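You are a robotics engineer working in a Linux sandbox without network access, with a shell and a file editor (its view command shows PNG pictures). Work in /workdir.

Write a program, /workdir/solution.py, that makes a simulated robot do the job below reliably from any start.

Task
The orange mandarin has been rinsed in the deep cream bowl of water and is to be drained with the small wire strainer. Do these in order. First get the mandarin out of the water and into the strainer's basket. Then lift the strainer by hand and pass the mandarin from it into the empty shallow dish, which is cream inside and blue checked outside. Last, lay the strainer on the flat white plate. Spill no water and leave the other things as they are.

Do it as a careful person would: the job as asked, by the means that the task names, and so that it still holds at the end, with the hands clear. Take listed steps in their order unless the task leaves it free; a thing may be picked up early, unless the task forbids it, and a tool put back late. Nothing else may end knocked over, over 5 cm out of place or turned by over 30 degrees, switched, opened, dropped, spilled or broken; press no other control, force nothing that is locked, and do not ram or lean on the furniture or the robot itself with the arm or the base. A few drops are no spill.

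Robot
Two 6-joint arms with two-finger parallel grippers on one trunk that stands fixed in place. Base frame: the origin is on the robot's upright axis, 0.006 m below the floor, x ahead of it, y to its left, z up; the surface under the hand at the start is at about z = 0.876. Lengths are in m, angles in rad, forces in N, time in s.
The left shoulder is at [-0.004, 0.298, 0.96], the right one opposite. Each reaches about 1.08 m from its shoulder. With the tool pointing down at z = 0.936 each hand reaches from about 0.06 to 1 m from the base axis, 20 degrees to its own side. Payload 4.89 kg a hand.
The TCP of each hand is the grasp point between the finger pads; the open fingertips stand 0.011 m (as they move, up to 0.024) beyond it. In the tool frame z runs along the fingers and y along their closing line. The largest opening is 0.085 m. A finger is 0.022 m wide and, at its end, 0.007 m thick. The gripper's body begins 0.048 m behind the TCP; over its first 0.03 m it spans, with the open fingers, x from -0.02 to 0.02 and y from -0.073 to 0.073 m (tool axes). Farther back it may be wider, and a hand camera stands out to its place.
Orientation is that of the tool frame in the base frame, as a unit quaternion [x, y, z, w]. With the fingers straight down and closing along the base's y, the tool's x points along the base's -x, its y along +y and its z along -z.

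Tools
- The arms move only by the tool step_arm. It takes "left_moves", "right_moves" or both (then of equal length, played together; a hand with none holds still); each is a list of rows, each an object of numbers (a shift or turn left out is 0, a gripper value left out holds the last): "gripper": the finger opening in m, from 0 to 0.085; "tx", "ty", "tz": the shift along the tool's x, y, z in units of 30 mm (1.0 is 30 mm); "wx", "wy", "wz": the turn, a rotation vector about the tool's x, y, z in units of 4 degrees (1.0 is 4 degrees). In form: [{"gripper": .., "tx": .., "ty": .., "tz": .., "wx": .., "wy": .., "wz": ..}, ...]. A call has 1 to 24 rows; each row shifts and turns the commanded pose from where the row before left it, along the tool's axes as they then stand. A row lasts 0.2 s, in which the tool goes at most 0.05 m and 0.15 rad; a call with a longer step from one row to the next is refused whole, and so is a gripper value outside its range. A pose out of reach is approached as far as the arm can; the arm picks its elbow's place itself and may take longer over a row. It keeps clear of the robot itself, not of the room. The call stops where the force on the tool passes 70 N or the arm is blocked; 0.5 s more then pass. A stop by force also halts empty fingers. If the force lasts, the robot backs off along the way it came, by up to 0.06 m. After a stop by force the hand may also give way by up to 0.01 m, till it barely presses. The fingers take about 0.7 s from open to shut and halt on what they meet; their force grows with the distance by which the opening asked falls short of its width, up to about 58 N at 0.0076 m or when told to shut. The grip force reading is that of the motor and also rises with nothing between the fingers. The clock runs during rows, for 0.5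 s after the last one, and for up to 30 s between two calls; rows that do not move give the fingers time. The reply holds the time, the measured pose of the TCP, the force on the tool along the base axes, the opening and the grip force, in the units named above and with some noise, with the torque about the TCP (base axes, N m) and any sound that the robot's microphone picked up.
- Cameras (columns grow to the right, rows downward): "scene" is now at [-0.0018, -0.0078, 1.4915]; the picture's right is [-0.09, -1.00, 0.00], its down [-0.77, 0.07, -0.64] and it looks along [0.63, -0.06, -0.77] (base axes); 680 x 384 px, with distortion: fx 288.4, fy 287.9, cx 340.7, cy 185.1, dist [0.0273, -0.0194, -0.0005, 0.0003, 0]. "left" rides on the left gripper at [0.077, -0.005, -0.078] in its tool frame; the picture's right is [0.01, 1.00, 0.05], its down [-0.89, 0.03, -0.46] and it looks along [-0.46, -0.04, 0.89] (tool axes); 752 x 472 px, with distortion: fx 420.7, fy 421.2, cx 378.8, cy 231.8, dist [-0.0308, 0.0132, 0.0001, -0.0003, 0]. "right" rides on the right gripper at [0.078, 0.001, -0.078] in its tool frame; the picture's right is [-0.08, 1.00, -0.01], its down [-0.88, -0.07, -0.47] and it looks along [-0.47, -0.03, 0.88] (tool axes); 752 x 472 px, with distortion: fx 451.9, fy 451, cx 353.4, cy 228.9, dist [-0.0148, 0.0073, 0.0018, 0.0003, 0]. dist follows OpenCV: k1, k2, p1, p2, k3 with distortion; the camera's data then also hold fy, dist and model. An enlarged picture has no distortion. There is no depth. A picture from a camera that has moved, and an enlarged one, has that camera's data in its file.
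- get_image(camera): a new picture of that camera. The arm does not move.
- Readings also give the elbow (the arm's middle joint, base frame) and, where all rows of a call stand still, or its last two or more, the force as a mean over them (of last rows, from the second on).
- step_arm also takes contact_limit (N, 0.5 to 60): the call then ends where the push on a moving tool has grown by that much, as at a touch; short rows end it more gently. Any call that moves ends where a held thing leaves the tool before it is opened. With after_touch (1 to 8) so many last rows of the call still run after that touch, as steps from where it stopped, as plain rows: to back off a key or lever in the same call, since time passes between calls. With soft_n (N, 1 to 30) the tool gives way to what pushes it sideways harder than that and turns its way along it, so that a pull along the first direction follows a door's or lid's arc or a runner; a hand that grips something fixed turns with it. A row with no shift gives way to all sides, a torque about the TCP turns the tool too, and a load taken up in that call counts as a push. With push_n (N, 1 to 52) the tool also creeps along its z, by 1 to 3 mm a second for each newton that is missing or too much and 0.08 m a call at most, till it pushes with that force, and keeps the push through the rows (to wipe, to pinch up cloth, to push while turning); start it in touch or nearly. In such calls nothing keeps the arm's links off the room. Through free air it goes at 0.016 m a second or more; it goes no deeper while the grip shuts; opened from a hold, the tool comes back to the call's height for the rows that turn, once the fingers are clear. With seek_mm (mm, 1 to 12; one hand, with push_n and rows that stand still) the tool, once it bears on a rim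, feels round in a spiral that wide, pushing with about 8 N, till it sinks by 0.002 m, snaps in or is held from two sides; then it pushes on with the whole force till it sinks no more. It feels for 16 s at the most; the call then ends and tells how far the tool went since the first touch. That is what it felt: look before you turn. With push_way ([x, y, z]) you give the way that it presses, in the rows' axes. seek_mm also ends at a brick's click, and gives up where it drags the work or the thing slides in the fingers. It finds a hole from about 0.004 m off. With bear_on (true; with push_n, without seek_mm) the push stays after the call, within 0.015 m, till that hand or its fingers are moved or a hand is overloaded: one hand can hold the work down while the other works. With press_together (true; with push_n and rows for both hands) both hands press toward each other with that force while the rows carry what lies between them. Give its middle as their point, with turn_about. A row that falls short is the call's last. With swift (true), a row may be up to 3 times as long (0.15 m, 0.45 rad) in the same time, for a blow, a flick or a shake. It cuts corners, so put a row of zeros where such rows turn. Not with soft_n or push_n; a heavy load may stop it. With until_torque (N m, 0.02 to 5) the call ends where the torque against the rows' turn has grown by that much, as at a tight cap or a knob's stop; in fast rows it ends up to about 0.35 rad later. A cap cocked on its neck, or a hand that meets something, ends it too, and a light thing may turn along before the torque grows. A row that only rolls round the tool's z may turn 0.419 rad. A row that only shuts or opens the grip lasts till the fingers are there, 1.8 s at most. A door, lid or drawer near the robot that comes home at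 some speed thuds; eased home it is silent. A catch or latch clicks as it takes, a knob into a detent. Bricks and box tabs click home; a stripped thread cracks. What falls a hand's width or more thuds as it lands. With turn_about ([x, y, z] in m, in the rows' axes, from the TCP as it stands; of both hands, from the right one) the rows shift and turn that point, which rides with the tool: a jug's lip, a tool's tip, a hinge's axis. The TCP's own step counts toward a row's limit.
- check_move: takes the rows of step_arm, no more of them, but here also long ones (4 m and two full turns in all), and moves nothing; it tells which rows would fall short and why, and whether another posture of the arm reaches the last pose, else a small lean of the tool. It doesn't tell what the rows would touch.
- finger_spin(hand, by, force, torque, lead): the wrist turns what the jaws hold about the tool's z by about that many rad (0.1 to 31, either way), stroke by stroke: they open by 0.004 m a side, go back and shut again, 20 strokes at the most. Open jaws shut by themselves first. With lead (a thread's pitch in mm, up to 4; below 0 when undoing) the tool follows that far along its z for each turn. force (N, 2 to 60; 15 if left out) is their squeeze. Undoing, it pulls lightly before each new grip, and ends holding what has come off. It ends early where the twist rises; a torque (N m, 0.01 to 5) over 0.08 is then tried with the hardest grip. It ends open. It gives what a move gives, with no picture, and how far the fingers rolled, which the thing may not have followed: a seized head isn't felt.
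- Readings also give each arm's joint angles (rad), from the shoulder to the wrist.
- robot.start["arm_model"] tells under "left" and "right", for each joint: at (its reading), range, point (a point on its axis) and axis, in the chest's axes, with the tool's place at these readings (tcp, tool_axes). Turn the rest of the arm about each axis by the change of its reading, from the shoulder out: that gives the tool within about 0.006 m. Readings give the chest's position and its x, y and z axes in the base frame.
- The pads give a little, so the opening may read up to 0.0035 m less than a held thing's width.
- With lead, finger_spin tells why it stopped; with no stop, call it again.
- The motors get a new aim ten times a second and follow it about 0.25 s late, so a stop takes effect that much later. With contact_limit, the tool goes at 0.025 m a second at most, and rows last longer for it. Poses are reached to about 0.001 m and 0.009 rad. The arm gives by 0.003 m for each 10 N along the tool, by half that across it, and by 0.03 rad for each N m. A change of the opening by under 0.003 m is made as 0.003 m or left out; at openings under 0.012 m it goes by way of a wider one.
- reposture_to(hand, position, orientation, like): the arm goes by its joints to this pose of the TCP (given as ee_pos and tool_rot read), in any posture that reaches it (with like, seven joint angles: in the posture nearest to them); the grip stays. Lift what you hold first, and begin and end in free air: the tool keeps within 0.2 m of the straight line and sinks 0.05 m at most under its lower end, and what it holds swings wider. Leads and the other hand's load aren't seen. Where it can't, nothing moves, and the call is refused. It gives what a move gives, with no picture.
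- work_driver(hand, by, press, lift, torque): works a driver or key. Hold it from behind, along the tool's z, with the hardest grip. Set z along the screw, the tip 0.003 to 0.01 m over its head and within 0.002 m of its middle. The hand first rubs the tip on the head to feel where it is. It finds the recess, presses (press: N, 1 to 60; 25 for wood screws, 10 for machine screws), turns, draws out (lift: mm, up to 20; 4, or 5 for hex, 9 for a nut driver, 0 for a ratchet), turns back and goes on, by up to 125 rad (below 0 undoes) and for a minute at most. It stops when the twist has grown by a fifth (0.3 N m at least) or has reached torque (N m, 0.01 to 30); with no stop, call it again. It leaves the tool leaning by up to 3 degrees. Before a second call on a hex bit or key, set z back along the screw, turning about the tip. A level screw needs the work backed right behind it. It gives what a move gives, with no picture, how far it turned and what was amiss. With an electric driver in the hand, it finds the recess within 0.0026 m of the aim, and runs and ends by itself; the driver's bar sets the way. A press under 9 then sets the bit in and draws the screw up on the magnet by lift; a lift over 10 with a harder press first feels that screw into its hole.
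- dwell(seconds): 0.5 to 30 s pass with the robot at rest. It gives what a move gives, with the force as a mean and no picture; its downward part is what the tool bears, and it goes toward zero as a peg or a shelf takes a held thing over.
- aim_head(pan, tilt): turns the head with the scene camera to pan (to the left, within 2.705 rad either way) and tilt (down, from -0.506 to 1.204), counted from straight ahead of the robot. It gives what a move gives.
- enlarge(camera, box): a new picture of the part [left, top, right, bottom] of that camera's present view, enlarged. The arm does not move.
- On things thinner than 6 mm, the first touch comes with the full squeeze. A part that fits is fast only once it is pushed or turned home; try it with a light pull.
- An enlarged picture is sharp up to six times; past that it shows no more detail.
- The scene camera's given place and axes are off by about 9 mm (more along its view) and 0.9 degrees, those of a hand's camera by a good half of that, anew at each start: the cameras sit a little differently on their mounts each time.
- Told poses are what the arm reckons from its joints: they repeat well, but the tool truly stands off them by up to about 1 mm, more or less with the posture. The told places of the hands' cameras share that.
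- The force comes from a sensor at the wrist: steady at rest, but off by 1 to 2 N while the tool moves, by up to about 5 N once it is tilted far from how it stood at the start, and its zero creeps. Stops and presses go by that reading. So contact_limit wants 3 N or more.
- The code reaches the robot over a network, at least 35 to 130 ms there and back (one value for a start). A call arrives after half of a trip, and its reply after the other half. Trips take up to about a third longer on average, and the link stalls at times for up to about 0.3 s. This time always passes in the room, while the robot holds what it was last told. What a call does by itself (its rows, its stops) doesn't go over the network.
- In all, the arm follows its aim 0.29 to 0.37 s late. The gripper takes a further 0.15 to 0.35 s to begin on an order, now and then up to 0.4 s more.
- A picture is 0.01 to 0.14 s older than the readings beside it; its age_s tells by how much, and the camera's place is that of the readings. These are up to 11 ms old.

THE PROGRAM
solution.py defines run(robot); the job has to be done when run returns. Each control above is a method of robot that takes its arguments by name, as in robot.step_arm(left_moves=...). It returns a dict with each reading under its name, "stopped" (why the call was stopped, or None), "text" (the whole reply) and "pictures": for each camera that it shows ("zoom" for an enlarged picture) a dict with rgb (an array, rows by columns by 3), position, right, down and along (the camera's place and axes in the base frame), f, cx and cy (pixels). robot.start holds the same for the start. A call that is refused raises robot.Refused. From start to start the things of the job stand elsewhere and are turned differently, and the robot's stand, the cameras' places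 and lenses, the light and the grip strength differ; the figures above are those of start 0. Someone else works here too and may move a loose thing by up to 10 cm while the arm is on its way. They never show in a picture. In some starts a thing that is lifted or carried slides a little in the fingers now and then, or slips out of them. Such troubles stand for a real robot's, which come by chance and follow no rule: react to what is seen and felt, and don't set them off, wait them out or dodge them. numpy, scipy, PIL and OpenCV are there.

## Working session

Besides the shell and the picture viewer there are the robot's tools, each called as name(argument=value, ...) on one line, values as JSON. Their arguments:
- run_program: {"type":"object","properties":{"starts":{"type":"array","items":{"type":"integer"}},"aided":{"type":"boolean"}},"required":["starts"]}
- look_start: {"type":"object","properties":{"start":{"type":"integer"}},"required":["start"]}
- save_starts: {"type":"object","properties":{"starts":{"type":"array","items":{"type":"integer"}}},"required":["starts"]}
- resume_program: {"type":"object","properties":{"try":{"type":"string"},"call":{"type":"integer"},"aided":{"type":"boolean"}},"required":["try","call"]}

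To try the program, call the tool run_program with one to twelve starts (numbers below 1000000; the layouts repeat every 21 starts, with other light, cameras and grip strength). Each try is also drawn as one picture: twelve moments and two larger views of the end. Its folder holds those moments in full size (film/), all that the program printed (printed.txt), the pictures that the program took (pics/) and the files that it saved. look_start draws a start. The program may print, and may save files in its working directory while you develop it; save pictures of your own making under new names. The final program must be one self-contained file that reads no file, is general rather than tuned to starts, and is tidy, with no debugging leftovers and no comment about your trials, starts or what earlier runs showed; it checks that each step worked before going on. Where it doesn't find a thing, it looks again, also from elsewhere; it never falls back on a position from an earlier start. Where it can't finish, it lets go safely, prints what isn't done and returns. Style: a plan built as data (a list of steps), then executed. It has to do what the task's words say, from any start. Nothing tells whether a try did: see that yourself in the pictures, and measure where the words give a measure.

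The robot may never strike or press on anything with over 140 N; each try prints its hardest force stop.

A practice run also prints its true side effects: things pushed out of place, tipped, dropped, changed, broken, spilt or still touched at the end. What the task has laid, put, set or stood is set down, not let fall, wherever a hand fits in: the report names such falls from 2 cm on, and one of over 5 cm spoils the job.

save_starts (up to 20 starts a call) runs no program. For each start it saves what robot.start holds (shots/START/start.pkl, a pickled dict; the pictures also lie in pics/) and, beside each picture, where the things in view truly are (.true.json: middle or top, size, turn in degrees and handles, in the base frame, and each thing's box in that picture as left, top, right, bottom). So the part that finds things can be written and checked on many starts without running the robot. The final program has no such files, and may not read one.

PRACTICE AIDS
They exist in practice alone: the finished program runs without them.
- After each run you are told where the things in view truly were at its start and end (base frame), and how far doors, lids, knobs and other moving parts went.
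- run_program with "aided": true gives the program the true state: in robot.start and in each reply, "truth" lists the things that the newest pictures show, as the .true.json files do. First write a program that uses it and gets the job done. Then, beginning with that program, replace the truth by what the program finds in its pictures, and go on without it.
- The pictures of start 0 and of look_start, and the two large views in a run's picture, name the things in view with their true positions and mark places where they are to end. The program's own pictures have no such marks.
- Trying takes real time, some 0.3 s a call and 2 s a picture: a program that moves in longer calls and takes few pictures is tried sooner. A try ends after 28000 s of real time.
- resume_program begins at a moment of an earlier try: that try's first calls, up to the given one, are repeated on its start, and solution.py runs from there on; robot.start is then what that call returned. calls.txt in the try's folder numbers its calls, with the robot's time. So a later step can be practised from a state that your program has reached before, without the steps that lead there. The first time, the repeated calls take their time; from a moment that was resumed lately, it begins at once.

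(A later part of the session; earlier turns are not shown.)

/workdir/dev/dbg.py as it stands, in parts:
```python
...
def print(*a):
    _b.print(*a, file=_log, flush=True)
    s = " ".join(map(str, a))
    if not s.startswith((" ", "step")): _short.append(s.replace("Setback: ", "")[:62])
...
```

resume_program(try="067_start2022", call=39)

```text
start 2022: the program ran to its end; ended at 81 s after 21 calls; force stops 0; side effects: mandarin broken; mandarin is still touched; picture: runs/069_start2022/film.png
truly, at the start (base frame, m): mandarin middle [0.489, 0.149, 0.892], turned -94.0 degrees; tea strainer middle [0.431, -0.289, 0.885], turned 174.0 degrees; checked dish middle [0.396, -0.112, 0.877], turned -91.0 degrees; side plate middle [0.818, 0.19, 0.871], turned -69.0 degrees; cereal bowl middle [0.489, 0.149, 0.895], turned -94.0 degrees; enamel mug middle [0.637, -0.017, 0.901], turned 172.0 degrees; tea bag middle [0.641, 0.122, 0.864]; tea bag middle [0.651, 0.186, 0.864]; sponge middle [0.597, -0.511, 0.88]; milk pan middle [0.691, -0.408, 0.91], turned 90.0 degrees; enamel mug middle [0.681, -0.127, 0.901], turned -172.0 degrees; kettle lid middle [0.825, -0.268, 0.974], turned 131.0 degrees
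truly, at the end (base frame, m): mandarin middle [0.491, 0.149, 0.892], turned -93.0 degrees; checked dish middle [0.396, -0.112, 0.877], turned -91.0 degrees; side plate middle [0.818, 0.19, 0.871], turned -69.0 degrees; cereal bowl middle [0.489, 0.15, 0.895], turned -94.0 degrees; tea bag middle [0.641, 0.122, 0.864]; tea bag middle [0.651, 0.186, 0.864]; enamel mug middle [0.637, -0.017, 0.901], turned 172.0 degrees; utensil drawer middle [0.531, 0.373, 0.732], slid to 0.0 (shut 0.0, open 0.36); enamel mug middle [0.681, -0.127, 0.901], turned -172.0 degrees; sugar bowl middle [0.862, -0.072, 0.892], turned -101.0 degrees; sugar bowl lid middle [0.862, -0.072, 0.934], turned -101.0 degrees
truly, parts that move: utensil drawer slides from 0 (shut) to 360 (open) mm: 0 at the start, 0 to 0 on the way, 0 at the end; dial turns from 0 (shut) to 355 (open) degrees: 0 at the start, 0 to 0 on the way, 0 at the end; linen drawer slides from 0 (shut) to 360 (open) mm: 0 at the start, 0 to 0 on the way, 0 at the end
start t56.1 77.2/0.1 [0.1, 0.6, 0.9]  | [0.4921, 0.1501, 0.9021]
o65.3 t57.3 65.1/0.0 [0.4, 0.1, 1.3]  | c58.3 t58.6 59.2/3.3 [0.1, 0.2, 1.8]  | d t59.6 59.2/3.0 [0.3, -0.2, 1.9]  | 
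o64.5 t60.7 64.8/0.1 [0.3, 0.0, 0.5]  | c57.5 t62.7 57.7/0.1 [0.1, -0.3, 0.3] stopped in row 1 (right hand): | d t63.7 57.7/0.1 [-0.1, -0.2, 0.1]  | 
o63.7 t64.8 63.5/0.0 [0.1, -0.1, 0.5]  | c56.7 t66.0 56.7/0.5 [0.2, -0.5, 0.3]  | d t67.1 56.7/0.9 [0.2, -0.2, 0.4]  | 
o62.9 t68.1 63.5/0.2 [0.1, 0.0, 0.1]  | c55.9 t69.2 56.1/1.3 [0.0, 0.0, 0.4]  | d t70.2 56.1/2.1 [0.1, 0.3, 0.5]  | 
o62.1 t71.3 62.0/0.0 [0.6, 0.1, 0.3]  | c55.1 t72.5 55.5/2.9 [-0.1, -0.1, 0.4]  | d t73.6 55.5/2.5 [-0.2, -0.4, 0.8]  | 
o61.3 t74.8 61.7/0.0 [-0.5, -0.2, -0.1]  | c54.3 t76.1 55.5/3.1 [-0.2, -0.2, 0.4]  | d t77.1 55.5/3.2 [-0.1, 0.1, 0.6]  | 
o60.5 t78.6 61.1/0.0 [-0.2, -0.3, -0.2]  | c53.5 t79.8 54.9/5.8 [-0.4, -0.4, 1.1]  | d t81.0 54.9/6.0 [-0.5, -0.4, 0.8]  |
```

resume_program(try="067_start2027", call=40)

```text
start 2027: the program ran to its end; ended at 86 s after 21 calls; force stops 0; side effects: mandarin broken; mandarin is still touched; picture: runs/070_start2027/film.png
truly, at the start (base frame, m): mandarin middle [0.583, 0.182, 0.894], turned -77.0 degrees; tea strainer middle [0.512, -0.178, 0.887], turned -77.0 degrees; checked dish middle [0.506, 0.024, 0.878], turned 87.0 degrees; side plate middle [0.892, 0.24, 0.873], turned -37.0 degrees; cereal bowl middle [0.583, 0.182, 0.897], turned -77.0 degrees; tea bag middle [0.728, 0.157, 0.866]; enamel mug middle [0.708, 0.047, 0.903], turned 141.0 degrees; tea bag middle [0.735, 0.221, 0.866]; enamel mug middle [0.723, -0.128, 0.903], turned -140.0 degrees; sugar bowl lid middle [0.886, 0.016, 0.937], turned -108.0 degrees; linen drawer middle [0.559, -0.27, 0.734], slid to 0.0 (shut 0.0, open 0.36)
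truly, at the end (base frame, m): mandarin middle [0.584, 0.182, 0.894], turned -77.0 degrees; tea strainer middle [0.512, -0.178, 0.887], turned -77.0 degrees; checked dish middle [0.506, 0.024, 0.878], turned 87.0 degrees; side plate middle [0.892, 0.24, 0.873], turned -37.0 degrees; cereal bowl middle [0.583, 0.182, 0.897], turned -77.0 degrees; tea bag middle [0.728, 0.157, 0.866]; tea bag middle [0.735, 0.221, 0.866]; enamel mug middle [0.708, 0.047, 0.903], turned 141.0 degrees; utensil drawer middle [0.609, 0.404, 0.734], slid to 0.0 (shut 0.0, open 0.36); enamel mug middle [0.723, -0.128, 0.903], turned -140.0 degrees; sugar bowl middle [0.886, 0.016, 0.895], turned -108.0 degrees; sugar bowl lid middle [0.886, 0.016, 0.937], turned -108.0 degrees; draining board middle [0.605, -0.711, 0.868], turned -94.0 degrees; tea tin middle [1.023, 0.091, 0.917], turned -86.0 degrees
truly, parts that move: linen drawer slides from 0 (shut) to 360 (open) mm: 0 at the start, 0 to 0 on the way, 0 at the end; utensil drawer slides from 0 (shut) to 360 (open) mm: 0 at the start, 0 to 0 on the way, 0 at the end; dial turns from 0 (shut) to 355 (open) degrees: 0 at the start, 0 to 0 on the way, 0 at the end
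start t60.3 76.8/0.1 [-1.1, -0.3, 1.2]  | [0.5833, 0.183, 0.9038]
o65.3 t61.6 66.0/0.2 [-1.3, -0.3, 1.1]  | c58.3 t63.7 58.0/0.0 [-0.8, 0.1, 1.3] stopped in row 1 (left hand):  | d t64.7 58.0/0.1 [-0.7, 0.3, 1.3]  | 
o64.5 t66.0 65.2/0.0 [-0.9, 0.2, 1.3]  | c57.5 t67.3 58.0/0.0 [-0.6, 0.2, 1.2]  | d t68.3 58.0/0.1 [-0.9, 0.0, 1.4]  | 
o63.7 t69.6 64.0/0.0 [-0.8, 0.1, 1.4]  | c56.7 t70.9 57.2/0.1 [-0.6, 0.2, 1.4]  | d t71.9 57.2/0.1 [-0.6, 0.4, 1.3]  | 
o62.9 t73.0 63.2/0.1 [-0.8, 0.1, 1.3]  | c55.9 t74.0 56.4/0.6 [-0.8, 0.2, 1.3]  | d t75.1 56.4/0.8 [-0.9, 0.1, 1.5]  | 
o62.1 t76.2 62.4/0.0 [-0.8, 0.1, 1.4]  | c55.1 t77.4 55.6/1.0 [-0.6, 0.3, 1.7]  | d t78.5 55.6/1.8 [-0.8, 0.1, 1.9]  | 
o61.3 t79.8 61.6/0.0 [-0.8, 0.1, 1.4]  | c54.3 t81.0 55.2/2.9 [-0.9, 0.0, 1.9]  | d t82.1 55.2/2.9 [-0.6, 0.2, 2.2]  | 
o60.5 t83.4 61.2/0.0 [-0.8, 0.0, 1.3]  | c53.5 t84.6 54.0/6.8 [-0.1, 0.0, 1.6]  | d t85.7 54.0/7.3 [0.1, 0.0, 1.5]  |
```

```bash
cd /workdir; cat > solution.py <<'E'
def run(robot):
    print(robot.start["text"][:900])
E
cat dev/mg.py; grep -n "FRUIT_SQUASH\|FIRM_HOLD" dev/bak46/*.py; ls runs | cut -d_ -f1 | uniq -c | tr '\n' ' '
```

```text
import sys,glob,re
for d in sorted(glob.glob('/workdir/runs/'+sys.argv[1])):
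    L=open(d+'/log.txt').read().split('\n')
    i=next(k for k,l in enumerate(L) if l.startswith('step: take the mandarin'))
    j=next((k for k,l in enumerate(L) if l.startswith('step: lift')),len(L))
    ws=[re.search(r' w (\S+) (\S+)',l).groups() for l in L[i:j] if ' w ' in l]
    print(d[14:],' '.join('%.1f/%s'%(1e3*float(a),b) for a,b in ws if float(b)>0.5),'|',*[l.split('err')[1].replace(' None','') for l in L[i:j] if 'grip mand' in l])
dev/bak46/p6_job.py:8:FRUIT_SQUASH, FIRM_HOLD = 0.008, 10.0   # the peel gives: closing this far under its width holds it without bruising
dev/bak46/p6_job.py:521:        for opening in np.arange(2 * FRUIT_RADIUS - FRUIT_SQUASH, 0.04, -0.003):
dev/bak46/p6_job.py:523:            if hand.squeeze > FIRM_HOLD:
      1 003       1 004       1 005       6 006       6 007       2 008       4 009       9 010       1 011       1 012       1 013       1 014       1 015       1 016       1 017       1 018       1 019       1 020       1 021       1 022      11 023       1 024       1 025       1 026       1 027       1 028      10 029      12 030       6 031       6 032      12 033       6 034      12 035       8 036       8 037       5 038       1 039       1 040       1 041       1 042       1 043       1 044       1 045      10 046       1 047       1 048       1 049       1 050       1 051       1 052       1 053       6 054       1 055       1 056       6 057       1 058      10 059      11 060       1 061       1 062       7 063       8 064       4 065      10 066      11 067       3 068       1 069       1 070 
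```

resume_program(try="067_start2027", call=42)

```text
start 2027: the program ran to its end; ended at 64 s after 0 calls; force stops 0; side effects: mandarin broken; the hand isn't clear of mandarin; picture: runs/071_start2027/film.png
truly, at the start (base frame, m): mandarin middle [0.583, 0.182, 0.894], turned -77.0 degrees; tea strainer middle [0.512, -0.178, 0.887], turned -77.0 degrees; checked dish middle [0.506, 0.024, 0.878], turned 87.0 degrees; side plate middle [0.892, 0.24, 0.873], turned -37.0 degrees; cereal bowl middle [0.583, 0.182, 0.897], turned -77.0 degrees; tea bag middle [0.728, 0.157, 0.866]; enamel mug middle [0.708, 0.047, 0.903], turned 141.0 degrees; tea bag middle [0.735, 0.221, 0.866]; enamel mug middle [0.723, -0.128, 0.903], turned -140.0 degrees; sugar bowl lid middle [0.886, 0.016, 0.937], turned -108.0 degrees; linen drawer middle [0.559, -0.27, 0.734], slid to 0.0 (shut 0.0, open 0.36)
truly, at the end (base frame, m): mandarin middle [0.583, 0.182, 0.894], turned -77.0 degrees; tea strainer middle [0.512, -0.178, 0.887], turned -77.0 degrees; checked dish middle [0.506, 0.024, 0.878], turned 87.0 degrees; side plate middle [0.892, 0.24, 0.873], turned -37.0 degrees; cereal bowl middle [0.583, 0.182, 0.897], turned -77.0 degrees; tea bag middle [0.728, 0.157, 0.866]; tea bag middle [0.735, 0.221, 0.866]; enamel mug middle [0.708, 0.047, 0.903], turned 141.0 degrees; utensil drawer middle [0.609, 0.404, 0.734], slid to 0.0 (shut 0.0, open 0.36); enamel mug middle [0.723, -0.128, 0.903], turned -140.0 degrees; sugar bowl middle [0.886, 0.016, 0.895], turned -108.0 degrees; sugar bowl lid middle [0.886, 0.016, 0.937], turned -108.0 degrees; draining board middle [0.605, -0.711, 0.868], turned -94.0 degrees; tea tin middle [1.023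, 0.091, 0.917], turned -86.0 degrees
truly, parts that move: linen drawer slides from 0 (shut) to 360 (open) mm: 0 at the start, 0 to 0 on the way, 0 at the end; utensil drawer slides from 0 (shut) to 360 (open) mm: 0 at the start, 0 to 0 on the way, 0 at the end
t: 63.7
left_ee_pos: [0.5835, 0.183, 0.9044]
left_tool_rot: [-0.306, 0.952, 0.0, -0.004]
left_force: [-0.8, 0.1, 1.3]
left_mean force: [-1.31, -0.05, 2.18]
left_moment: [-0.03, -0.13, 0.01]
left_grip_width: 0.058
left_grasp_force: 0.0
left_joint angles: [0.188, 0.319, 0.0, 1.836, 2.149, 1.567, 0.81]
left_elbow: [0.1901, 0.3879, 1.363]
right_ee_pos: [0.3609, -0.6198, 1.1981]
right_tool_rot: [-0.001, 1.0, 0.003, 0.002]
right_force: [-0.1, 0.1, -0.2]
right_mean force: [-0.19, 0.1, -0.13]
right_moment: [0.0, -0.02, 0.01]
right_grip_width: 0.0852
right_grasp_force: 0.2
right_joint angles: [-0.97, -0.356, 0.0, 1.716, 1.358, 1.566, -0.974]
right_elbow: [-0.018, -0.2942, 1.3579]
left joints allow a turn about the tool's z of: [3.84, -2.094]
chest position: [-0.0002, -0.0, 0.96]
chest axes: [[1.0, 0.0, 0.0], [0.0, 1.0, 0.0], [0.0, 0.0, 1.0]]
head pan, tilt: [0.0, 0.819]
stopped in row 1 (left han
```

```bash
cd /workdir; cat runs/071_start2027/printed.txt | tail -3; python3 dev/mg.py '04[56]_*' ; python3 dev/mg.py '03[4-7]_*'; cat > solution.py <<'E'
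import numpy as np
def run(robot):
    s = robot.start
    h = "left" if s["left_ee_pos"][2] < s["right_ee_pos"][2] else "right"
    def show(tag, r):
        print(tag, "t%.2f" % r["t"], "%.1f/%.1f" % (1e3 * r[h + "_grip_width"], r[h + "_grasp_force"]), (r.get("stopped") or "")[:300], end=" | ")
    show("start", s)
    show("c", robot.step_arm(**{h + "_moves": [{"gripper": 0.05828, "tz": 0.001}]}))
    for i in range(16):
        show("", robot.get_image(camera="scene"))
E
```

```text
chest axes: [[1.0, 0.0, 0.0], [0.0, 1.0, 0.0], [0.0, 0.0, 1.0]]
head pan, tilt: [0.0, 0.819]
stopped in row 1 (left han
034_start1026 58.0/14.6 58.0/14.1 58.0/14.2 58.0/14.0 58.0/14.1 |  [-0.3 -0.8 -0.6]  [-0.7 0.5 -0.0]  [-0.4 -0.3 -0.7]
034_start1036 56.4/14.7 56.4/14.4 56.4/13.4 56.4/13.3 56.4/13.7 |  [-0.3 1.6 2.2]  [-0.0 5.1 6.5]  [-0.0 5.2 6.8]
034_start1037 57.3/20.3 57.5/15.7 57.5/16.0 57.5/16.2 57.5/16.0 |  [0.8 0.3 0.4]  [-0.3 1.3 1.5]  [0.4 1.2 1.4]
034_start1038 57.1/15.9 57.1/14.8 56.8/13.5 56.8/13.6 56.8/14.1 |  [-0.5 0.7 0.2]  [0.3 1.5 0.3]  [-0.0 1.2 0.0]
034_start1039 59.2/14.5 59.2/14.0 58.8/12.6 58.8/12.7 58.8/12.4 |  [-0.1 1.0 -0.3]  [0.0 1.0 1.8]  [-0.6 0.3 1.6]
034_start1040 57.5/11.5 57.5/12.1 57.5/12.2 57.5/12.0 57.5/12.2 |  [0.8 1.0 0.3]  [0.5 -0.6 -0.1]  [1.7 -1.1 -0.3]
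035_start1041 57.3/19.6 57.3/19.2 56.8/17.0 56.8/17.1 56.8/17.4 |  [1.6 0.5 0.1]  [2.8 -1.2 0.9]  [2.7 -0.8 0.7]
035_start1042 58.8/24.5 58.8/23.1 58.8/23.1 58.8/23.2 58.8/23.6 |  [0.3 -0.6 0.5]  [-0.8 -1.3 1.0]  [-0.7 -0.5 0.8]
035_start1043 58.5/17.0 58.5/15.8 58.5/16.0 58.5/16.2 58.8/16.4 |  [0.8 -0.1 1.0]  [1.0 0.1 1.2]  [1.1 0.2 1.9]
035_start1044 57.7/15.3 57.7/15.1 57.7/13.8 57.7/14.8 57.7/14.6 57.7/13.5 |  [-0.2 0.7 -0.3]  [-0.8 0.5 3.2]  [-0.4 0.1 3.2]
035_start1045 58.9/12.8 58.9/12.6 58.9/12.1 58.9/12.9 58.9/12.9 58.9/12.3 |  [0.3 0.9 -0.2]  [0.4 0.2 0.0]  [0.5 -0.5 -0.2]
035_start1046 57.2/18.4 57.2/17.5 57.2/17.7 57.2/17.0 57.2/17.7 57.2/17.5 |  [0.0 1.0 -0.5]  [0.5 0.3 -0.2]  [0.3 -0.2 0.1]
035_start1047 58.0/22.2 57.6/20.8 57.6/21.3 57.6/21.2 57.6/21.5 57.6/20.8 |  [0.4 0.9 0.6]  [0.7 -0.8 0.6]  [0.8 -1.5 0.5]
035_start1048 58.4/13.7 58.4/13.5 58.4/13.3 58.4/13.1 58.4/13.0 58.4/13.5 |  [-1.1 1.4 0.7]  [0.1 0.8 -0.2]  [0.6 0.4 -0.3]
035_start1049 58.7/17.6 58.7/17.6 58.7/17.7 58.7/17.6 58.7/18.4 58.7/17.5 |  [0.9 1.2 0.3]  [0.7 1.6 0.2]  [0.8 1.9 -0.2]
035_start1050 56.7/15.4 56.7/14.8 56.7/14.8 56.7/15.3 56.7/14.3 |  [-0.6 1.0 1.2]  [-0.7 0.2 1.2]  [-0.6 0.4 0.9]
035_start1051 57.3/23.4 57.3/23.4 57.3/23.2 57.3/23.0 57.3/22.8 57.3/22.5 |  [-1.1 -0.5 0.3]  [-0.5 -0.2 0.4]  [-0.9 -0.4 -0.2]
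035_start1052 58.0/38.6 58.0/37.7 58.0/36.3 58.0/37.0 58.0/36.6 |  [0.7 1.8 0.5]  [1.6 1.4 1.0]  [1.1 1.3 0.7]
036_start0 58.0/20.9 58.0/20.5 58.0/20.4 58.0/19.9 58.0/20.6 |  [1.0 0.8 0.1]  [0.6 -1.2 -0.5]  [0.9 -0.6 -0.1]
036_start1 57.6/27.4 57.6/27.2 57.6/27.1 57.6/26.8 57.6/26.6 |  [0.2 0.7 -0.2]  [0.9 -0.5 -0.3]  [-0.0 -0.6 0.3]
036_start2 58.0/23.2 58.0/22.6 58.0/22.9 58.0/22.6 58.0/22.3 |  [0.5 2.1 0.2]  [0.7 1.7 1.5]  [1.0 1.7 0.6]
036_start3 57.7/21.0 57.7/20.8 57.7/20.1 57.7/19.7 57.7/20.6 57.7/19.7 |  [0.9 0.4 -0.1]  [0.7 0.2 -0.3]  [0.9 -0.1 0.1]
036_start4 57.6/17.2 57.6/15.9 57.6/16.1 57.6/16.9 57.6/16.4 |  [0.7 2.4 -0.3]  [2.5 1.4 -0.4]  [2.0 1.0 -0.6]
036_start5 58.9/23.6 58.9/22.8 58.9/22.8 58.9/22.9 58.9/22.6 58.9/23.4 |  [-0.8 0.7 0.0]  [0.6 0.8 0.4]  [-0.2 0.5 0.8]
036_start6 57.2/22.8 57.2/21.7 57.2/22.4 57.2/21.6 57.2/22.0 57.2/21.7 |  [0.2 0.3 0.2]  [0.5 -0.0 0.7]  [0.1 -0.1 1.0]
036_start7 56.7/22.8 56.7/22.6 56.7/22.3 56.7/21.5 56.7/22.6 |  [-0.4 0.7 -0.1]  [0.1 -0.5 -0.4]  [-0.9 0.3 0.6]
037_start10 56.8/24.6 56.8/23.9 56.8/23.9 56.8/23.9 56.8/23.2 |  [-0.6 1.0 0.2]  [-0.9 0.5 0.8]  [-0.8 0.3 -0.1]
037_start11 57.6/17.9 57.6/16.8 57.6/16.5 57.6/16.5 57.6/16.7 |  [1.1 0.2 0.2]  [0.5 -0.9 0.6]  [-0.2 -0.5 0.2]
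037_start12 57.3/15.8 57.3/15.4 57.3/15.4 57.3/15.2 57.3/15.1 |  [0.9 -0.1 0.6]  [0.1 -1.1 0.5]  [0.4 -1.1 0.2]
037_start13 57.9/11.0 57.9/11.3 57.9/11.4 57.9/11.0 57.9/11.8 |  [-0.6 0.8 -0.4]  [-0.1 0.7 0.1]  [-0.5 0.9 0.2]
037_start14 59.3/17.9 59.3/17.2 59.3/16.7 59.3/17.4 58.9/16.8 58.9/17.7 |  [1.1 0.3 -0.7]  [1.6 0.6 0.0]  [1.2 0.9 -0.0]
037_start15 56.6/22.2 56.6/20.9 56.6/20.7 56.6/21.4 56.6/20.7 56.6/21.2 |  [-0.0 2.1 -0.2]  [0.2 -0.2 0.5]  [0.6 0.1 0.6]
037_start8 58.5/32.5 58.5/31.2 58.5/31.0 58.5/31.6 58.5/31.5 |  [-0.6 2.9 0.6]  [-1.0 2.1 1.7]  [-1.2 2.1 0.7]
037_start9 58.9/11.0 58.9/11.6 58.9/11.0 58.9/10.9 58.9/11.1 |  [-0.2 1.7 0.2]  [0.3 0.2 0.1]  [1.0 0.3 -0.4]Traceback (most recent call last):
  File "/workdir/dev/mg.py", line 4, in <module>
    i=next(k for k,l in enumerate(L) if l.startswith('step: take the mandarin'))
StopIteration
```

resume_program(try="067_start2027", call=41)

```text
start 2027: the program crashed; ended at 64 s after 2 calls; force stops 0; side effects: mandarin broken; the hand isn't clear of mandarin; picture: runs/072_start2027/film.png
truly, at the start (base frame, m): mandarin middle [0.583, 0.182, 0.894], turned -77.0 degrees; tea strainer middle [0.512, -0.178, 0.887], turned -77.0 degrees; checked dish middle [0.506, 0.024, 0.878], turned 87.0 degrees; side plate middle [0.892, 0.24, 0.873], turned -37.0 degrees; cereal bowl middle [0.583, 0.182, 0.897], turned -77.0 degrees; tea bag middle [0.728, 0.157, 0.866]; enamel mug middle [0.708, 0.047, 0.903], turned 141.0 degrees; tea bag middle [0.735, 0.221, 0.866]; enamel mug middle [0.723, -0.128, 0.903], turned -140.0 degrees; sugar bowl lid middle [0.886, 0.016, 0.937], turned -108.0 degrees; linen drawer middle [0.559, -0.27, 0.734], slid to 0.0 (shut 0.0, open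 0.36)
truly, at the end (base frame, m): mandarin middle [0.583, 0.182, 0.894], turned -77.0 degrees; tea strainer middle [0.512, -0.178, 0.887], turned -77.0 degrees; checked dish middle [0.506, 0.024, 0.878], turned 87.0 degrees; side plate middle [0.892, 0.24, 0.873], turned -37.0 degrees; cereal bowl middle [0.583, 0.182, 0.897], turned -77.0 degrees; tea bag middle [0.728, 0.157, 0.866]; tea bag middle [0.735, 0.221, 0.866]; enamel mug middle [0.708, 0.047, 0.903], turned 141.0 degrees; utensil drawer middle [0.609, 0.404, 0.734], slid to 0.0 (shut 0.0, open 0.36); enamel mug middle [0.723, -0.128, 0.903], turned -140.0 degrees; sugar bowl middle [0.886, 0.016, 0.895], turned -108.0 degrees; sugar bowl lid middle [0.886, 0.016, 0.937], turned -108.0 degrees; draining board middle [0.605, -0.711, 0.868], turned -94.0 degrees; tea tin middle [1.023, 0.091, 0.917], turned -86.0 degrees
truly, parts that move: linen drawer slides from 0 (shut) to 360 (open) mm: 0 at the start, 0 to 0 on the way, 0 at the end; utensil drawer slides from 0 (shut) to 360 (open) mm: 0 at the start, 0 to 0 on the way, 0 at the end
start t61.60 66.0/0.0  | c t63.70 58.0/0.0 stopped in row 1 (left hand): the held thing left the tool; the commanded pose is now the measured one | Traceback (most recent call last):
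  File "<frozen runpy>", line 203, in _run_module_as_main
  File "<frozen runpy>", line 88, in _run_code
  File "solution.py", line 10, in run
    show("", robot.get_image(camera="scene"))
    ~~~~^^^^^^^^^^^^^^^^^^^^^^^^^^^^^^^^^^^^^
  File "solution.py", line 6, in show
    print(tag, "t%.2f" % r["t"], "%.1f/%.1f" % (1e3 * r[h + "_grip_width"], r[h + "_grasp_force"]), (r.get("stopped") or "")[:300], end=" | ")
                         ~^^^^^
KeyError: 't'
```

```bash
cd /workdir; cat > solution.py <<'E'
import numpy as np, cv2
def run(robot):
    s = robot.start
    h = "left" if s["left_ee_pos"][2] < s["right_ee_pos"][2] else "right"
    def show(tag, r):
        print(tag, "t%.2f" % r["t"], "%.1f/%.1f" % (1e3 * r[h + "_grip_width"], r[h + "_grasp_force"]), (r.get("stopped") or "")[:300], end=" | ")
    show("start", s)
    show("c", robot.step_arm(**{h + "_moves": [{"gripper": 0.05828, "wz": 0.3}]}))
    ims = []
    for i in range(16):
        ims.append(robot.get_image(camera=h)["pictures"][h]["rgb"][::2, ::2, ::-1])
    show("d", robot.dwell(seconds=0.5))
    cv2.imwrite("trace.png", np.vstack([np.hstack(ims[i:i + 4]) for i in range(0, 16, 4)]))
E
```

```text
(no output)
```

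resume_program(try="067_start2027", call=41)

```text
start 2027: the program ran to its end; ended at 65 s after 18 calls; force stops 0; side effects: mandarin broken; the hand isn't clear of mandarin; picture: runs/073_start2027/film.png
truly, at the start (base frame, m): mandarin middle [0.583, 0.182, 0.894], turned -77.0 degrees; tea strainer middle [0.512, -0.178, 0.887], turned -77.0 degrees; checked dish middle [0.506, 0.024, 0.878], turned 87.0 degrees; side plate middle [0.892, 0.24, 0.873], turned -37.0 degrees; cereal bowl middle [0.583, 0.182, 0.897], turned -77.0 degrees; tea bag middle [0.728, 0.157, 0.866]; enamel mug middle [0.708, 0.047, 0.903], turned 141.0 degrees; tea bag middle [0.735, 0.221, 0.866]; enamel mug middle [0.723, -0.128, 0.903], turned -140.0 degrees; sugar bowl lid middle [0.886, 0.016, 0.937], turned -108.0 degrees; linen drawer middle [0.559, -0.27, 0.734], slid to 0.0 (shut 0.0, open 0.36)
truly, at the end (base frame, m): mandarin middle [0.583, 0.182, 0.894], turned -77.0 degrees; tea strainer middle [0.512, -0.178, 0.887], turned -77.0 degrees; checked dish middle [0.506, 0.024, 0.878], turned 87.0 degrees; side plate middle [0.892, 0.24, 0.873], turned -37.0 degrees; cereal bowl middle [0.583, 0.182, 0.897], turned -77.0 degrees; tea bag middle [0.728, 0.157, 0.866]; enamel mug middle [0.708, 0.047, 0.903], turned 141.0 degrees; utensil drawer middle [0.609, 0.404, 0.734], slid to 0.0 (shut 0.0, open 0.36); enamel mug middle [0.723, -0.128, 0.903], turned -140.0 degrees; sugar bowl middle [0.886, 0.016, 0.895], turned -108.0 degrees; sugar bowl lid middle [0.886, 0.016, 0.937], turned -108.0 degrees; draining board middle [0.605, -0.711, 0.868], turned -94.0 degrees; tea tin middle [1.023, 0.091, 0.917], turned -86.0 degrees
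truly, parts that move: linen drawer slides from 0 (shut) to 360 (open) mm: 0 at the start, 0 to 0 on the way, 0 at the end; utensil drawer slides from 0 (shut) to 360 (open) mm: 0 at the start, 0 to 0 on the way, 0 at the end
start t61.60 66.0/0.0  | c t63.00 52.8/21.2  | d t65.40 58.0/0.0  |
```

View /workdir/runs/073_start2027/trace.png

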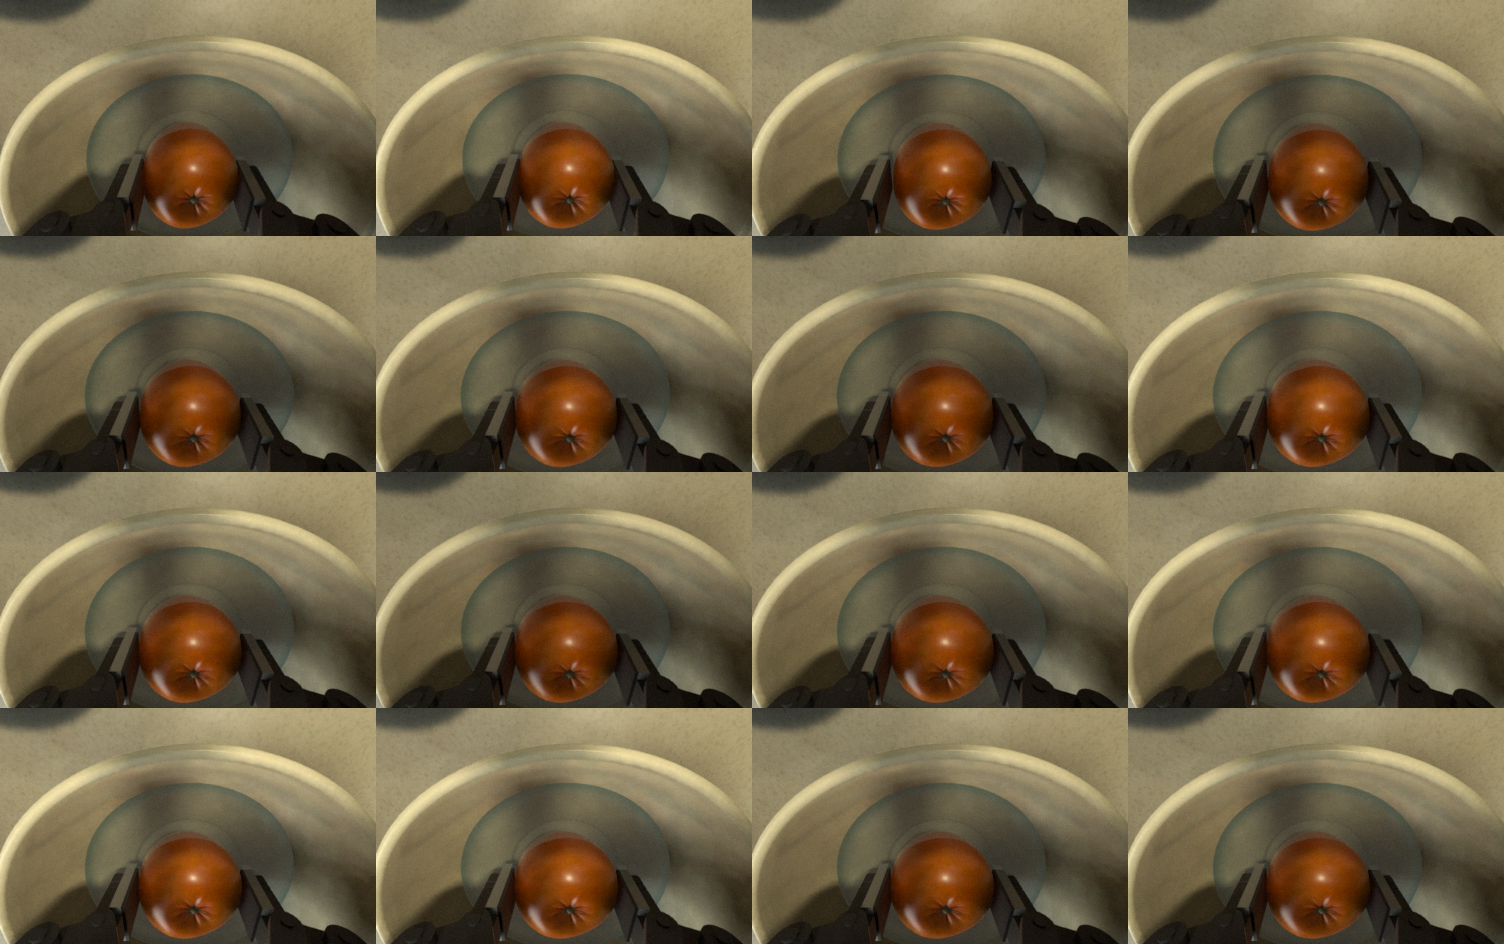

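```bash
cd /workdir; ls -d runs/*1057; sed -n 515,530p dev/bak46/p6_job.py; grep -n "FRUIT_RADIUS" dev/bak46/p2_shapes.py dev/p2_shapes.py | head -3; cat > solution.py <<'E'
import numpy as np
def run(robot):
    s = robot.start
    h = "left" if s["left_ee_pos"][2] < s["right_ee_pos"][2] else "right"
    T = [s["t"]]
    def go(tag, rows):
        r = robot.step_arm(**{h + "_moves": rows})
        if tag: print("%s%.1fs %.1f/%.0f%s" % (tag, r["t"] - T[0], 1e3 * r[h + "_grip_width"], r[h + "_grasp_force"], "!" if r.get("stopped") else ""), end=" ")
        T[0] = r["t"]
    go("", [{"tz": -0.5}] * 6)
    for i in range(40):
        go("|", [{"gripper": 0.05828, "wz": 0.3 * (-1) ** i}])
        go("", [{"gripper": 0.06528}])
E
```

```text
runs/046_start1057
runs/047_start1057
runs/048_start1057
runs/050_start1057
runs/052_start1057
runs/053_start1057
runs/054_start1057
runs/055_start1057
runs/056_start1057
runs/059_start1057
runs/064_start1057
runs/065_start1057
            self.search("mandarin")
        hand = min(self.hands, key=whole_cost)
        hand.set_opening(FRUIT_OPENING)
        self.inspect("mandarin", [hand])
        grasp = self.close_in("mandarin", lambda: self.fruit_grasps(hand)).way[0]
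        hand.reach_into(grasp, 0.06, "mandarin")
        for opening in np.arange(2 * FRUIT_RADIUS - FRUIT_SQUASH, 0.04, -0.003):
            hand.set_opening(opening)
            if hand.squeeze > FIRM_HOLD:
                break
        else:
            raise Setback("the fingers missed the mandarin")
        held = shift(*place(inverse(hand.tool) @ self.things.pop("mandarin"))) @ turn(np.pi * X)
        hand.load = Load("mandarin", held, FRUIT_BODY, FRUIT_BODY - 0.02 * Z)
        self.rise(0.06, SLOW)

dev/bak46/p2_shapes.py:56:FRUIT_RADIUS, FRUIT_HALF_HEIGHT = 0.031, 0.023
dev/p2_shapes.py:56:FRUIT_RADIUS, FRUIT_HALF_HEIGHT = 0.031, 0.023
```

resume_program(try="067_start2027", call=41)

```text
start 2027: the program ran to its end; ended at 170 s after 81 calls; force stops 0; side effects: none; picture: runs/074_start2027/film.png
truly, at the start (base frame, m): mandarin middle [0.583, 0.182, 0.894], turned -77.0 degrees; tea strainer middle [0.512, -0.178, 0.887], turned -77.0 degrees; checked dish middle [0.506, 0.024, 0.878], turned 87.0 degrees; side plate middle [0.892, 0.24, 0.873], turned -37.0 degrees; cereal bowl middle [0.583, 0.182, 0.897], turned -77.0 degrees; tea bag middle [0.728, 0.157, 0.866]; enamel mug middle [0.708, 0.047, 0.903], turned 141.0 degrees; tea bag middle [0.735, 0.221, 0.866]; enamel mug middle [0.723, -0.128, 0.903], turned -140.0 degrees; sugar bowl lid middle [0.886, 0.016, 0.937], turned -108.0 degrees; linen drawer middle [0.559, -0.27, 0.734], slid to 0.0 (shut 0.0, open 0.36)
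truly, at the end (base frame, m): mandarin middle [0.583, 0.182, 0.894], turned -77.0 degrees; tea strainer middle [0.512, -0.178, 0.887], turned -77.0 degrees; checked dish middle [0.506, 0.024, 0.878], turned 87.0 degrees; side plate middle [0.892, 0.24, 0.873], turned -37.0 degrees; cereal bowl middle [0.583, 0.182, 0.897], turned -77.0 degrees; tea bag middle [0.728, 0.157, 0.866]; tea bag middle [0.735, 0.221, 0.866]; enamel mug middle [0.708, 0.047, 0.903], turned 141.0 degrees; utensil drawer middle [0.609, 0.404, 0.734], slid to 0.0 (shut 0.0, open 0.36); sugar bowl lid middle [0.886, 0.016, 0.937], turned -108.0 degrees; enamel mug middle [0.723, -0.128, 0.903], turned -140.0 degrees; sugar bowl middle [0.886, 0.016, 0.895], turned -108.0 degrees; draining board middle [0.605, -0.711, 0.868], turned -94.0 degrees; lid middle [1.023, 0.091, 0.966], turned -86.0 degrees
truly, parts that move: linen drawer slides from 0 (shut) to 360 (open) mm: 0 at the start, 0 to 0 on the way, 0 at the end; utensil drawer slides from 0 (shut) to 360 (open) mm: 0 at the start, 0 to 0 on the way, 0 at the end
|1.5s 58.8/0 |1.4s 58.8/0 |1.4s 58.8/0 |1.4s 58.8/0 |1.5s 58.8/0 |1.5s 58.8/0 |1.5s 58.8/0 |1.5s 58.8/0 |1.5s 58.8/0 |1.4s 58.8/0 |1.4s 58.8/0 |1.4s 58.8/0 |1.4s 58.8/0 |1.4s 58.8/0 |1.5s 58.8/0 |1.5s 58.8/0 |1.5s 58.8/0 |1.5s 58.8/0 |1.4s 58.8/0 |1.5s 58.8/0 |1.5s 58.8/0 |1.5s 58.8/0 |1.5s 58.8/0 |1.5s 58.8/0 |1.5s 58.8/0 |1.5s 58.8/0 |1.4s 58.8/0 |1.4s 58.8/0 |1.4s 58.8/0 |1.4s 58.8/0 |1.5s 58.8/0 |1.5s 58.8/0 |1.5s 58.8/0 |1.5s 58.8/0 |1.5s 58.8/0 |1.5s 58.8/0 |1.5s 58.8/0 |1.5s 58.8/0 |1.4s 58.8/0 |1.4s 58.8/0
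```

```bash
cd /workdir; python3 dev/mg.py '046_*' 2>&1 | cut -c1-100; cat > solution.py <<'E'
import numpy as np
def run(robot):
    s = robot.start
    h = "left" if s["left_ee_pos"][2] < s["right_ee_pos"][2] else "right"
    T = [s["t"]]
    def go(tag, rows):
        r = robot.step_arm(**{h + "_moves": rows}) if rows else robot.dwell(seconds=0.5)
        if tag: print("%s%.1f/%.0f%s" % (tag, 1e3 * r[h + "_grip_width"], r[h + "_grasp_force"], "!" if r.get("stopped") else ""), end=" ")
        T[0] = r["t"]
    for i, o in enumerate([56] * 6 + [55] * 6 + [54] * 6 + [53, 53, 52, 52, 51, 51, 50, 49, 48, 47, 46, 56]):
        go("| %g: " % o, [{"gripper": o / 1e3, "wz": 0.3 * (-1) ** i}])
        go(" ", None)
        go("", [{"gripper": 0.068}])
E
```

```text
046_start1053 57.6/20.0 57.6/19.4 57.3/19.4 57.0/18.0 57.0/17.7 57.0/17.9 |  [0.1 -0.3 0.0]  [2.4 -0
046_start1054 58.3/22.9 58.3/21.5 58.0/19.7 58.0/20.1 58.0/19.7 |  [0.0 0.8 0.8]  [0.6 0.3 0.0]  [1.
046_start1055 58.0/34.4 58.0/33.3 58.0/32.6 58.0/33.5 58.0/32.8 57.5/33.1 77.3/0.7 77.3/0.7 |  [1.0 
046_start1056 58.0/19.4 58.0/19.3 58.0/18.6 58.0/19.2 58.0/18.7 58.0/19.3 |  [0.4 1.0 1.0]  [1.0 0.4
046_start1057 50.2/39.5 51.3/7.0 50.5/10.0 47.1/24.0 47.5/23.6 47.5/17.3 47.5/16.9 47.5/16.9 |  [0.5
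046_start1058 58.0/27.1 58.0/26.0 58.0/25.8 58.0/25.2 58.0/25.5 |  [0.6 1.8 -0.0]  [0.6 1.3 0.1]  [0
046_start1059 58.3/27.5 58.3/26.1 58.3/25.9 58.3/26.6 58.3/26.8 |  [-0.0 2.6 0.1]  [2.3 0.8 -1.6]  [
046_start1060 57.6/25.5 57.6/24.7 57.6/23.5 57.6/24.0 57.6/24.0 |  [0.7 -1.1 -0.1]  [-0.1 -0.7 0.2] 
046_start1061 57.1/18.9 57.1/18.6 56.8/17.7 56.8/17.8 56.8/17.4 56.8/17.6 |  [0.3 0.3 0.8]  [1.0 0.3
046_start1062 57.3/24.1 57.3/22.9 56.8/20.7 56.8/20.6 56.8/20.1 |  [-0.7 0.8 0.6]  [1.1 0.6 1.1]  [0
```

resume_program(try="067_start2027", call=41)

```text
start 2027: the program ran to its end; ended at 176 s after 90 calls; force stops 0; side effects: mandarin broken; the hand isn't clear of mandarin; picture: runs/075_start2027/film.png
truly, at the start (base frame, m): mandarin middle [0.583, 0.182, 0.894], turned -77.0 degrees; tea strainer middle [0.512, -0.178, 0.887], turned -77.0 degrees; checked dish middle [0.506, 0.024, 0.878], turned 87.0 degrees; side plate middle [0.892, 0.24, 0.873], turned -37.0 degrees; cereal bowl middle [0.583, 0.182, 0.897], turned -77.0 degrees; tea bag middle [0.728, 0.157, 0.866]; enamel mug middle [0.708, 0.047, 0.903], turned 141.0 degrees; tea bag middle [0.735, 0.221, 0.866]; enamel mug middle [0.723, -0.128, 0.903], turned -140.0 degrees; sugar bowl lid middle [0.886, 0.016, 0.937], turned -108.0 degrees; linen drawer middle [0.559, -0.27, 0.734], slid to 0.0 (shut 0.0, open 0.36)
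truly, at the end (base frame, m): mandarin middle [0.586, 0.184, 0.894], turned -78.0 degrees; tea strainer middle [0.512, -0.178, 0.887], turned -77.0 degrees; checked dish middle [0.506, 0.024, 0.878], turned 87.0 degrees; side plate middle [0.892, 0.24, 0.873], turned -37.0 degrees; cereal bowl middle [0.583, 0.182, 0.897], turned -77.0 degrees; tea bag middle [0.728, 0.157, 0.866]; tea bag middle [0.735, 0.221, 0.866]; enamel mug middle [0.708, 0.047, 0.903], turned 141.0 degrees; utensil drawer middle [0.609, 0.404, 0.734], slid to 0.0 (shut 0.0, open 0.36); enamel mug middle [0.723, -0.128, 0.903], turned -140.0 degrees; sugar bowl middle [0.886, 0.016, 0.895], turned -108.0 degrees; sugar bowl lid middle [0.886, 0.016, 0.937], turned -108.0 degrees; draining board middle [0.605, -0.711, 0.868], turned -94.0 degrees; tea tin middle [1.023, 0.091, 0.917], turned -86.0 degrees
truly, parts that move: linen drawer slides from 0 (shut) to 360 (open) mm: 0 at the start, 0 to 0 on the way, 0 at the end; utensil drawer slides from 0 (shut) to 360 (open) mm: 0 at the start, 0 to 0 on the way, 0 at the end
| 56: 58.0/8  58.0/8 | 56: 58.0/7  58.0/7 | 56: 56.4/16  58.0/6 | 56: 58.0/6  58.0/6 | 56: 58.0/6  58.0/5 | 56: 57.2/14  55.6/0 | 55: 55.2/2  55.2/1 | 55: 55.2/1  55.2/0 | 55: 55.2/1  55.6/1 | 55: 55.6/1  55.6/0 | 55: 55.6/0  55.6/1 | 55: 55.6/0  55.6/1 | 54: 58.0/1  54.4/0 | 54: 54.4/0  54.4/0 | 54: 54.4/0  54.4/0 | 54: 54.4/0  54.4/0 | 54: 54.4/0  54.4/0 | 54: 54.4/0  54.4/0 | 53: 53.2/0  53.2/0 | 53: 53.2/0  53.2/0 | 52: 52.4/0  52.4/0 | 52: 52.8/0  52.8/0 | 51: 49.2/32  51.2/0 | 51: 51.2/0  51.2/0 | 50: 50.4/0  50.4/0 | 49: 49.6/2  49.6/1 | 48: 48.4/7  48.4/7 | 47: 48.4/7  48.4/7 | 46: 48.0/10  48.0/9 | 56: 56.4/0  56.4/0
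```

```bash
cd /workdir; cat > dev/probe.py <<'E'
import numpy as np
def run(robot):
    s = robot.start
    h = "left" if s["left_ee_pos"][2] < s["right_ee_pos"][2] else "right"
    T = [s["t"]]
    def go(tag, rows, **k):
        r = robot.step_arm(**{h + "_moves": rows}, **k) if rows else robot.dwell(seconds=0.5)
        if tag is not None: print("%s%.1f/%.0f%s" % (tag % (r["t"] - T[0]) if "%" in tag else tag, 1e3 * r[h + "_grip_width"], r[h + "_grasp_force"], "!" if r.get("stopped") else ""), end=" ")
        T[0] = r["t"]
        return r
    def G(*mm): return [{"gripper": v / 1e3} for v in mm]
E
cat dev/probe.py - > solution.py <<'E'
    for i in range(60):
        go(None, G(77))
        go("%.1fs:", G(54))
E
```

```text
(no output)
```

resume_program(try="067_start2027", call=41)

```text
start 2027: the program ran to its end; ended at 239 s after 120 calls; force stops 0; side effects: mandarin is still touched; picture: runs/076_start2027/film.png
truly, at the start (base frame, m): mandarin middle [0.583, 0.182, 0.894], turned -77.0 degrees; tea strainer middle [0.512, -0.178, 0.887], turned -77.0 degrees; checked dish middle [0.506, 0.024, 0.878], turned 87.0 degrees; side plate middle [0.892, 0.24, 0.873], turned -37.0 degrees; cereal bowl middle [0.583, 0.182, 0.897], turned -77.0 degrees; tea bag middle [0.728, 0.157, 0.866]; enamel mug middle [0.708, 0.047, 0.903], turned 141.0 degrees; tea bag middle [0.735, 0.221, 0.866]; enamel mug middle [0.723, -0.128, 0.903], turned -140.0 degrees; sugar bowl lid middle [0.886, 0.016, 0.937], turned -108.0 degrees; linen drawer middle [0.559, -0.27, 0.734], slid to 0.0 (shut 0.0, open 0.36)
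truly, at the end (base frame, m): mandarin middle [0.592, 0.189, 0.894], turned -78.0 degrees; tea strainer middle [0.512, -0.178, 0.887], turned -77.0 degrees; checked dish middle [0.506, 0.024, 0.878], turned 87.0 degrees; side plate middle [0.892, 0.24, 0.873], turned -37.0 degrees; cereal bowl middle [0.584, 0.182, 0.897], turned -77.0 degrees; tea bag middle [0.728, 0.157, 0.866]; tea bag middle [0.735, 0.221, 0.866]; enamel mug middle [0.708, 0.047, 0.903], turned 141.0 degrees; utensil drawer middle [0.609, 0.404, 0.734], slid to 0.0 (shut 0.0, open 0.36); enamel mug middle [0.723, -0.128, 0.903], turned -140.0 degrees; sugar bowl middle [0.886, 0.016, 0.895], turned -108.0 degrees; sugar bowl lid middle [0.886, 0.016, 0.937], turned -108.0 degrees; draining board middle [0.605, -0.711, 0.868], turned -94.0 degrees; tea tin middle [1.023, 0.091, 0.917], turned -86.0 degrees
truly, parts that move: linen drawer slides from 0 (shut) to 360 (open) mm: 0 at the start, 0 to 0 on the way, 0 at the end; utensil drawer slides from 0 (shut) to 360 (open) mm: 0 at the start, 0 to 0 on the way, 0 at the end
1.5s:57.2/13 2.0s:56.8/15 1.4s:57.2/13 2.0s:56.8/15 1.2s:56.8/13 2.2s:56.8/16 1.4s:56.8/13 2.3s:56.8/16 1.4s:56.8/13 1.4s:57.2/12 2.0s:56.8/15 1.5s:56.8/14 1.5s:56.8/13 1.5s:56.8/12 1.4s:57.2/12 2.0s:56.8/15 1.4s:56.8/14 1.5s:56.8/12 1.5s:57.2/12 1.3s:57.2/12 2.3s:56.8/15 1.3s:56.8/13 1.5s:57.2/13 2.3s:56.8/15 1.3s:56.8/13 1.3s:56.8/13 2.3s:56.8/15 1.7s:56.8/13 1.5s:56.8/13 1.4s:57.2/12 1.9s:56.8/16 1.3s:56.8/13 1.5s:56.8/12 1.3s:56.8/12 1.5s:57.2/12 1.7s:57.2/12 1.4s:56.8/11 1.4s:56.8/12 1.5s:56.8/12 1.6s:57.2/12 2.0s:56.8/16 1.5s:56.8/13 1.2s:56.8/12 1.4s:57.2/12 2.1s:56.8/16 1.5s:56.8/13 1.5s:56.8/12 1.5s:56.8/12 2.2s:56.8/16 1.5s:56.8/13 1.3s:56.8/12 1.5s:57.2/12 1.4s:57.2/12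 2.2s:56.8/15 1.3s:56.8/13 1.3s:56.8/12 2.4s:56.8/16 1.5s:56.8/13 1.5s:56.8/12 1.4s:56.8/11
```

```bash
cd /workdir; cat dev/probe.py - > solution.py <<'E'
    print("61->54", end=" ")
    for i in range(30):
        go(None, G(63))
        go("%.1fs:", G(54))
    print("\n77->57", end=" ")
    for i in range(30):
        go(None, G(77))
        go("%.1fs:", G(57))
E
```

```text
(no output)
```

resume_program(try="067_start2027", call=41)

```text
start 2027: the program ran to its end; ended at 225 s after 120 calls; force stops 0; side effects: mandarin broken; the hand isn't clear of mandarin; picture: runs/077_start2027/film.png
truly, at the start (base frame, m): mandarin middle [0.583, 0.182, 0.894], turned -77.0 degrees; tea strainer middle [0.512, -0.178, 0.887], turned -77.0 degrees; checked dish middle [0.506, 0.024, 0.878], turned 87.0 degrees; side plate middle [0.892, 0.24, 0.873], turned -37.0 degrees; cereal bowl middle [0.583, 0.182, 0.897], turned -77.0 degrees; tea bag middle [0.728, 0.157, 0.866]; enamel mug middle [0.708, 0.047, 0.903], turned 141.0 degrees; tea bag middle [0.735, 0.221, 0.866]; enamel mug middle [0.723, -0.128, 0.903], turned -140.0 degrees; sugar bowl lid middle [0.886, 0.016, 0.937], turned -108.0 degrees; linen drawer middle [0.559, -0.27, 0.734], slid to 0.0 (shut 0.0, open 0.36)
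truly, at the end (base frame, m): mandarin middle [0.589, 0.187, 0.894], turned -78.0 degrees; tea strainer middle [0.512, -0.178, 0.887], turned -77.0 degrees; checked dish middle [0.506, 0.024, 0.878], turned 87.0 degrees; side plate middle [0.892, 0.24, 0.873], turned -37.0 degrees; cereal bowl middle [0.583, 0.182, 0.897], turned -77.0 degrees; tea bag middle [0.728, 0.157, 0.866]; tea bag middle [0.735, 0.221, 0.866]; enamel mug middle [0.708, 0.047, 0.903], turned 141.0 degrees; utensil drawer middle [0.609, 0.404, 0.734], slid to 0.0 (shut 0.0, open 0.36); enamel mug middle [0.723, -0.128, 0.903], turned -140.0 degrees; sugar bowl middle [0.886, 0.016, 0.895], turned -108.0 degrees; sugar bowl lid middle [0.886, 0.016, 0.937], turned -108.0 degrees; draining board middle [0.605, -0.711, 0.868], turned -94.0 degrees; tea tin middle [1.023, 0.091, 0.917], turned -86.0 degrees
truly, parts that move: linen drawer slides from 0 (shut) to 360 (open) mm: 0 at the start, 0 to 0 on the way, 0 at the end; utensil drawer slides from 0 (shut) to 360 (open) mm: 0 at the start, 0 to 0 on the way, 0 at the end
61->54 1.3s:57.2/13 2.1s:56.8/15 1.4s:57.2/14 1.8s:56.8/15 1.2s:56.8/14 2.1s:56.8/16 1.4s:56.8/14 1.9s:56.8/16 1.4s:56.8/13 2.1s:56.8/15 1.3s:56.8/13 1.3s:57.2/12 1.9s:56.8/16 1.4s:56.8/13 1.2s:56.8/12 1.3s:57.2/12 2.0s:56.8/15 1.3s:56.8/13 1.3s:56.8/12 1.4s:56.8/12 1.2s:56.8/12 1.3s:56.8/12 1.9s:56.8/16 1.3s:56.8/13 1.2s:56.8/12 1.9s:56.8/15 1.6s:56.8/13 1.5s:56.8/13 2.0s:56.8/15 1.2s:56.8/13 
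77->57 1.7s:58.4/5 1.3s:58.4/6 1.3s:58.4/5 1.2s:58.0/5 1.2s:58.0/5 1.2s:58.0/6 1.3s:58.0/6 1.3s:58.0/6 1.2s:58.0/6 1.2s:58.0/5 1.3s:58.0/6 2.0s:58.4/5! 1.5s:58.4/5 1.5s:58.4/5 1.4s:58.0/5 1.2s:58.0/5 1.4s:58.0/6 1.3s:58.0/5 1.3s:58.0/6 1.9s:58.0/0! 1.5s:56.8/0 1.3s:56.8/0 1.3s:56.8/0 1.3s:56.8/0 1.2s:56.8/0 1.2s:56.8/0 1.3s:56.8/0 1.3s:56.8/0 1.5s:56.8/0 1.4s:56.8/0
```

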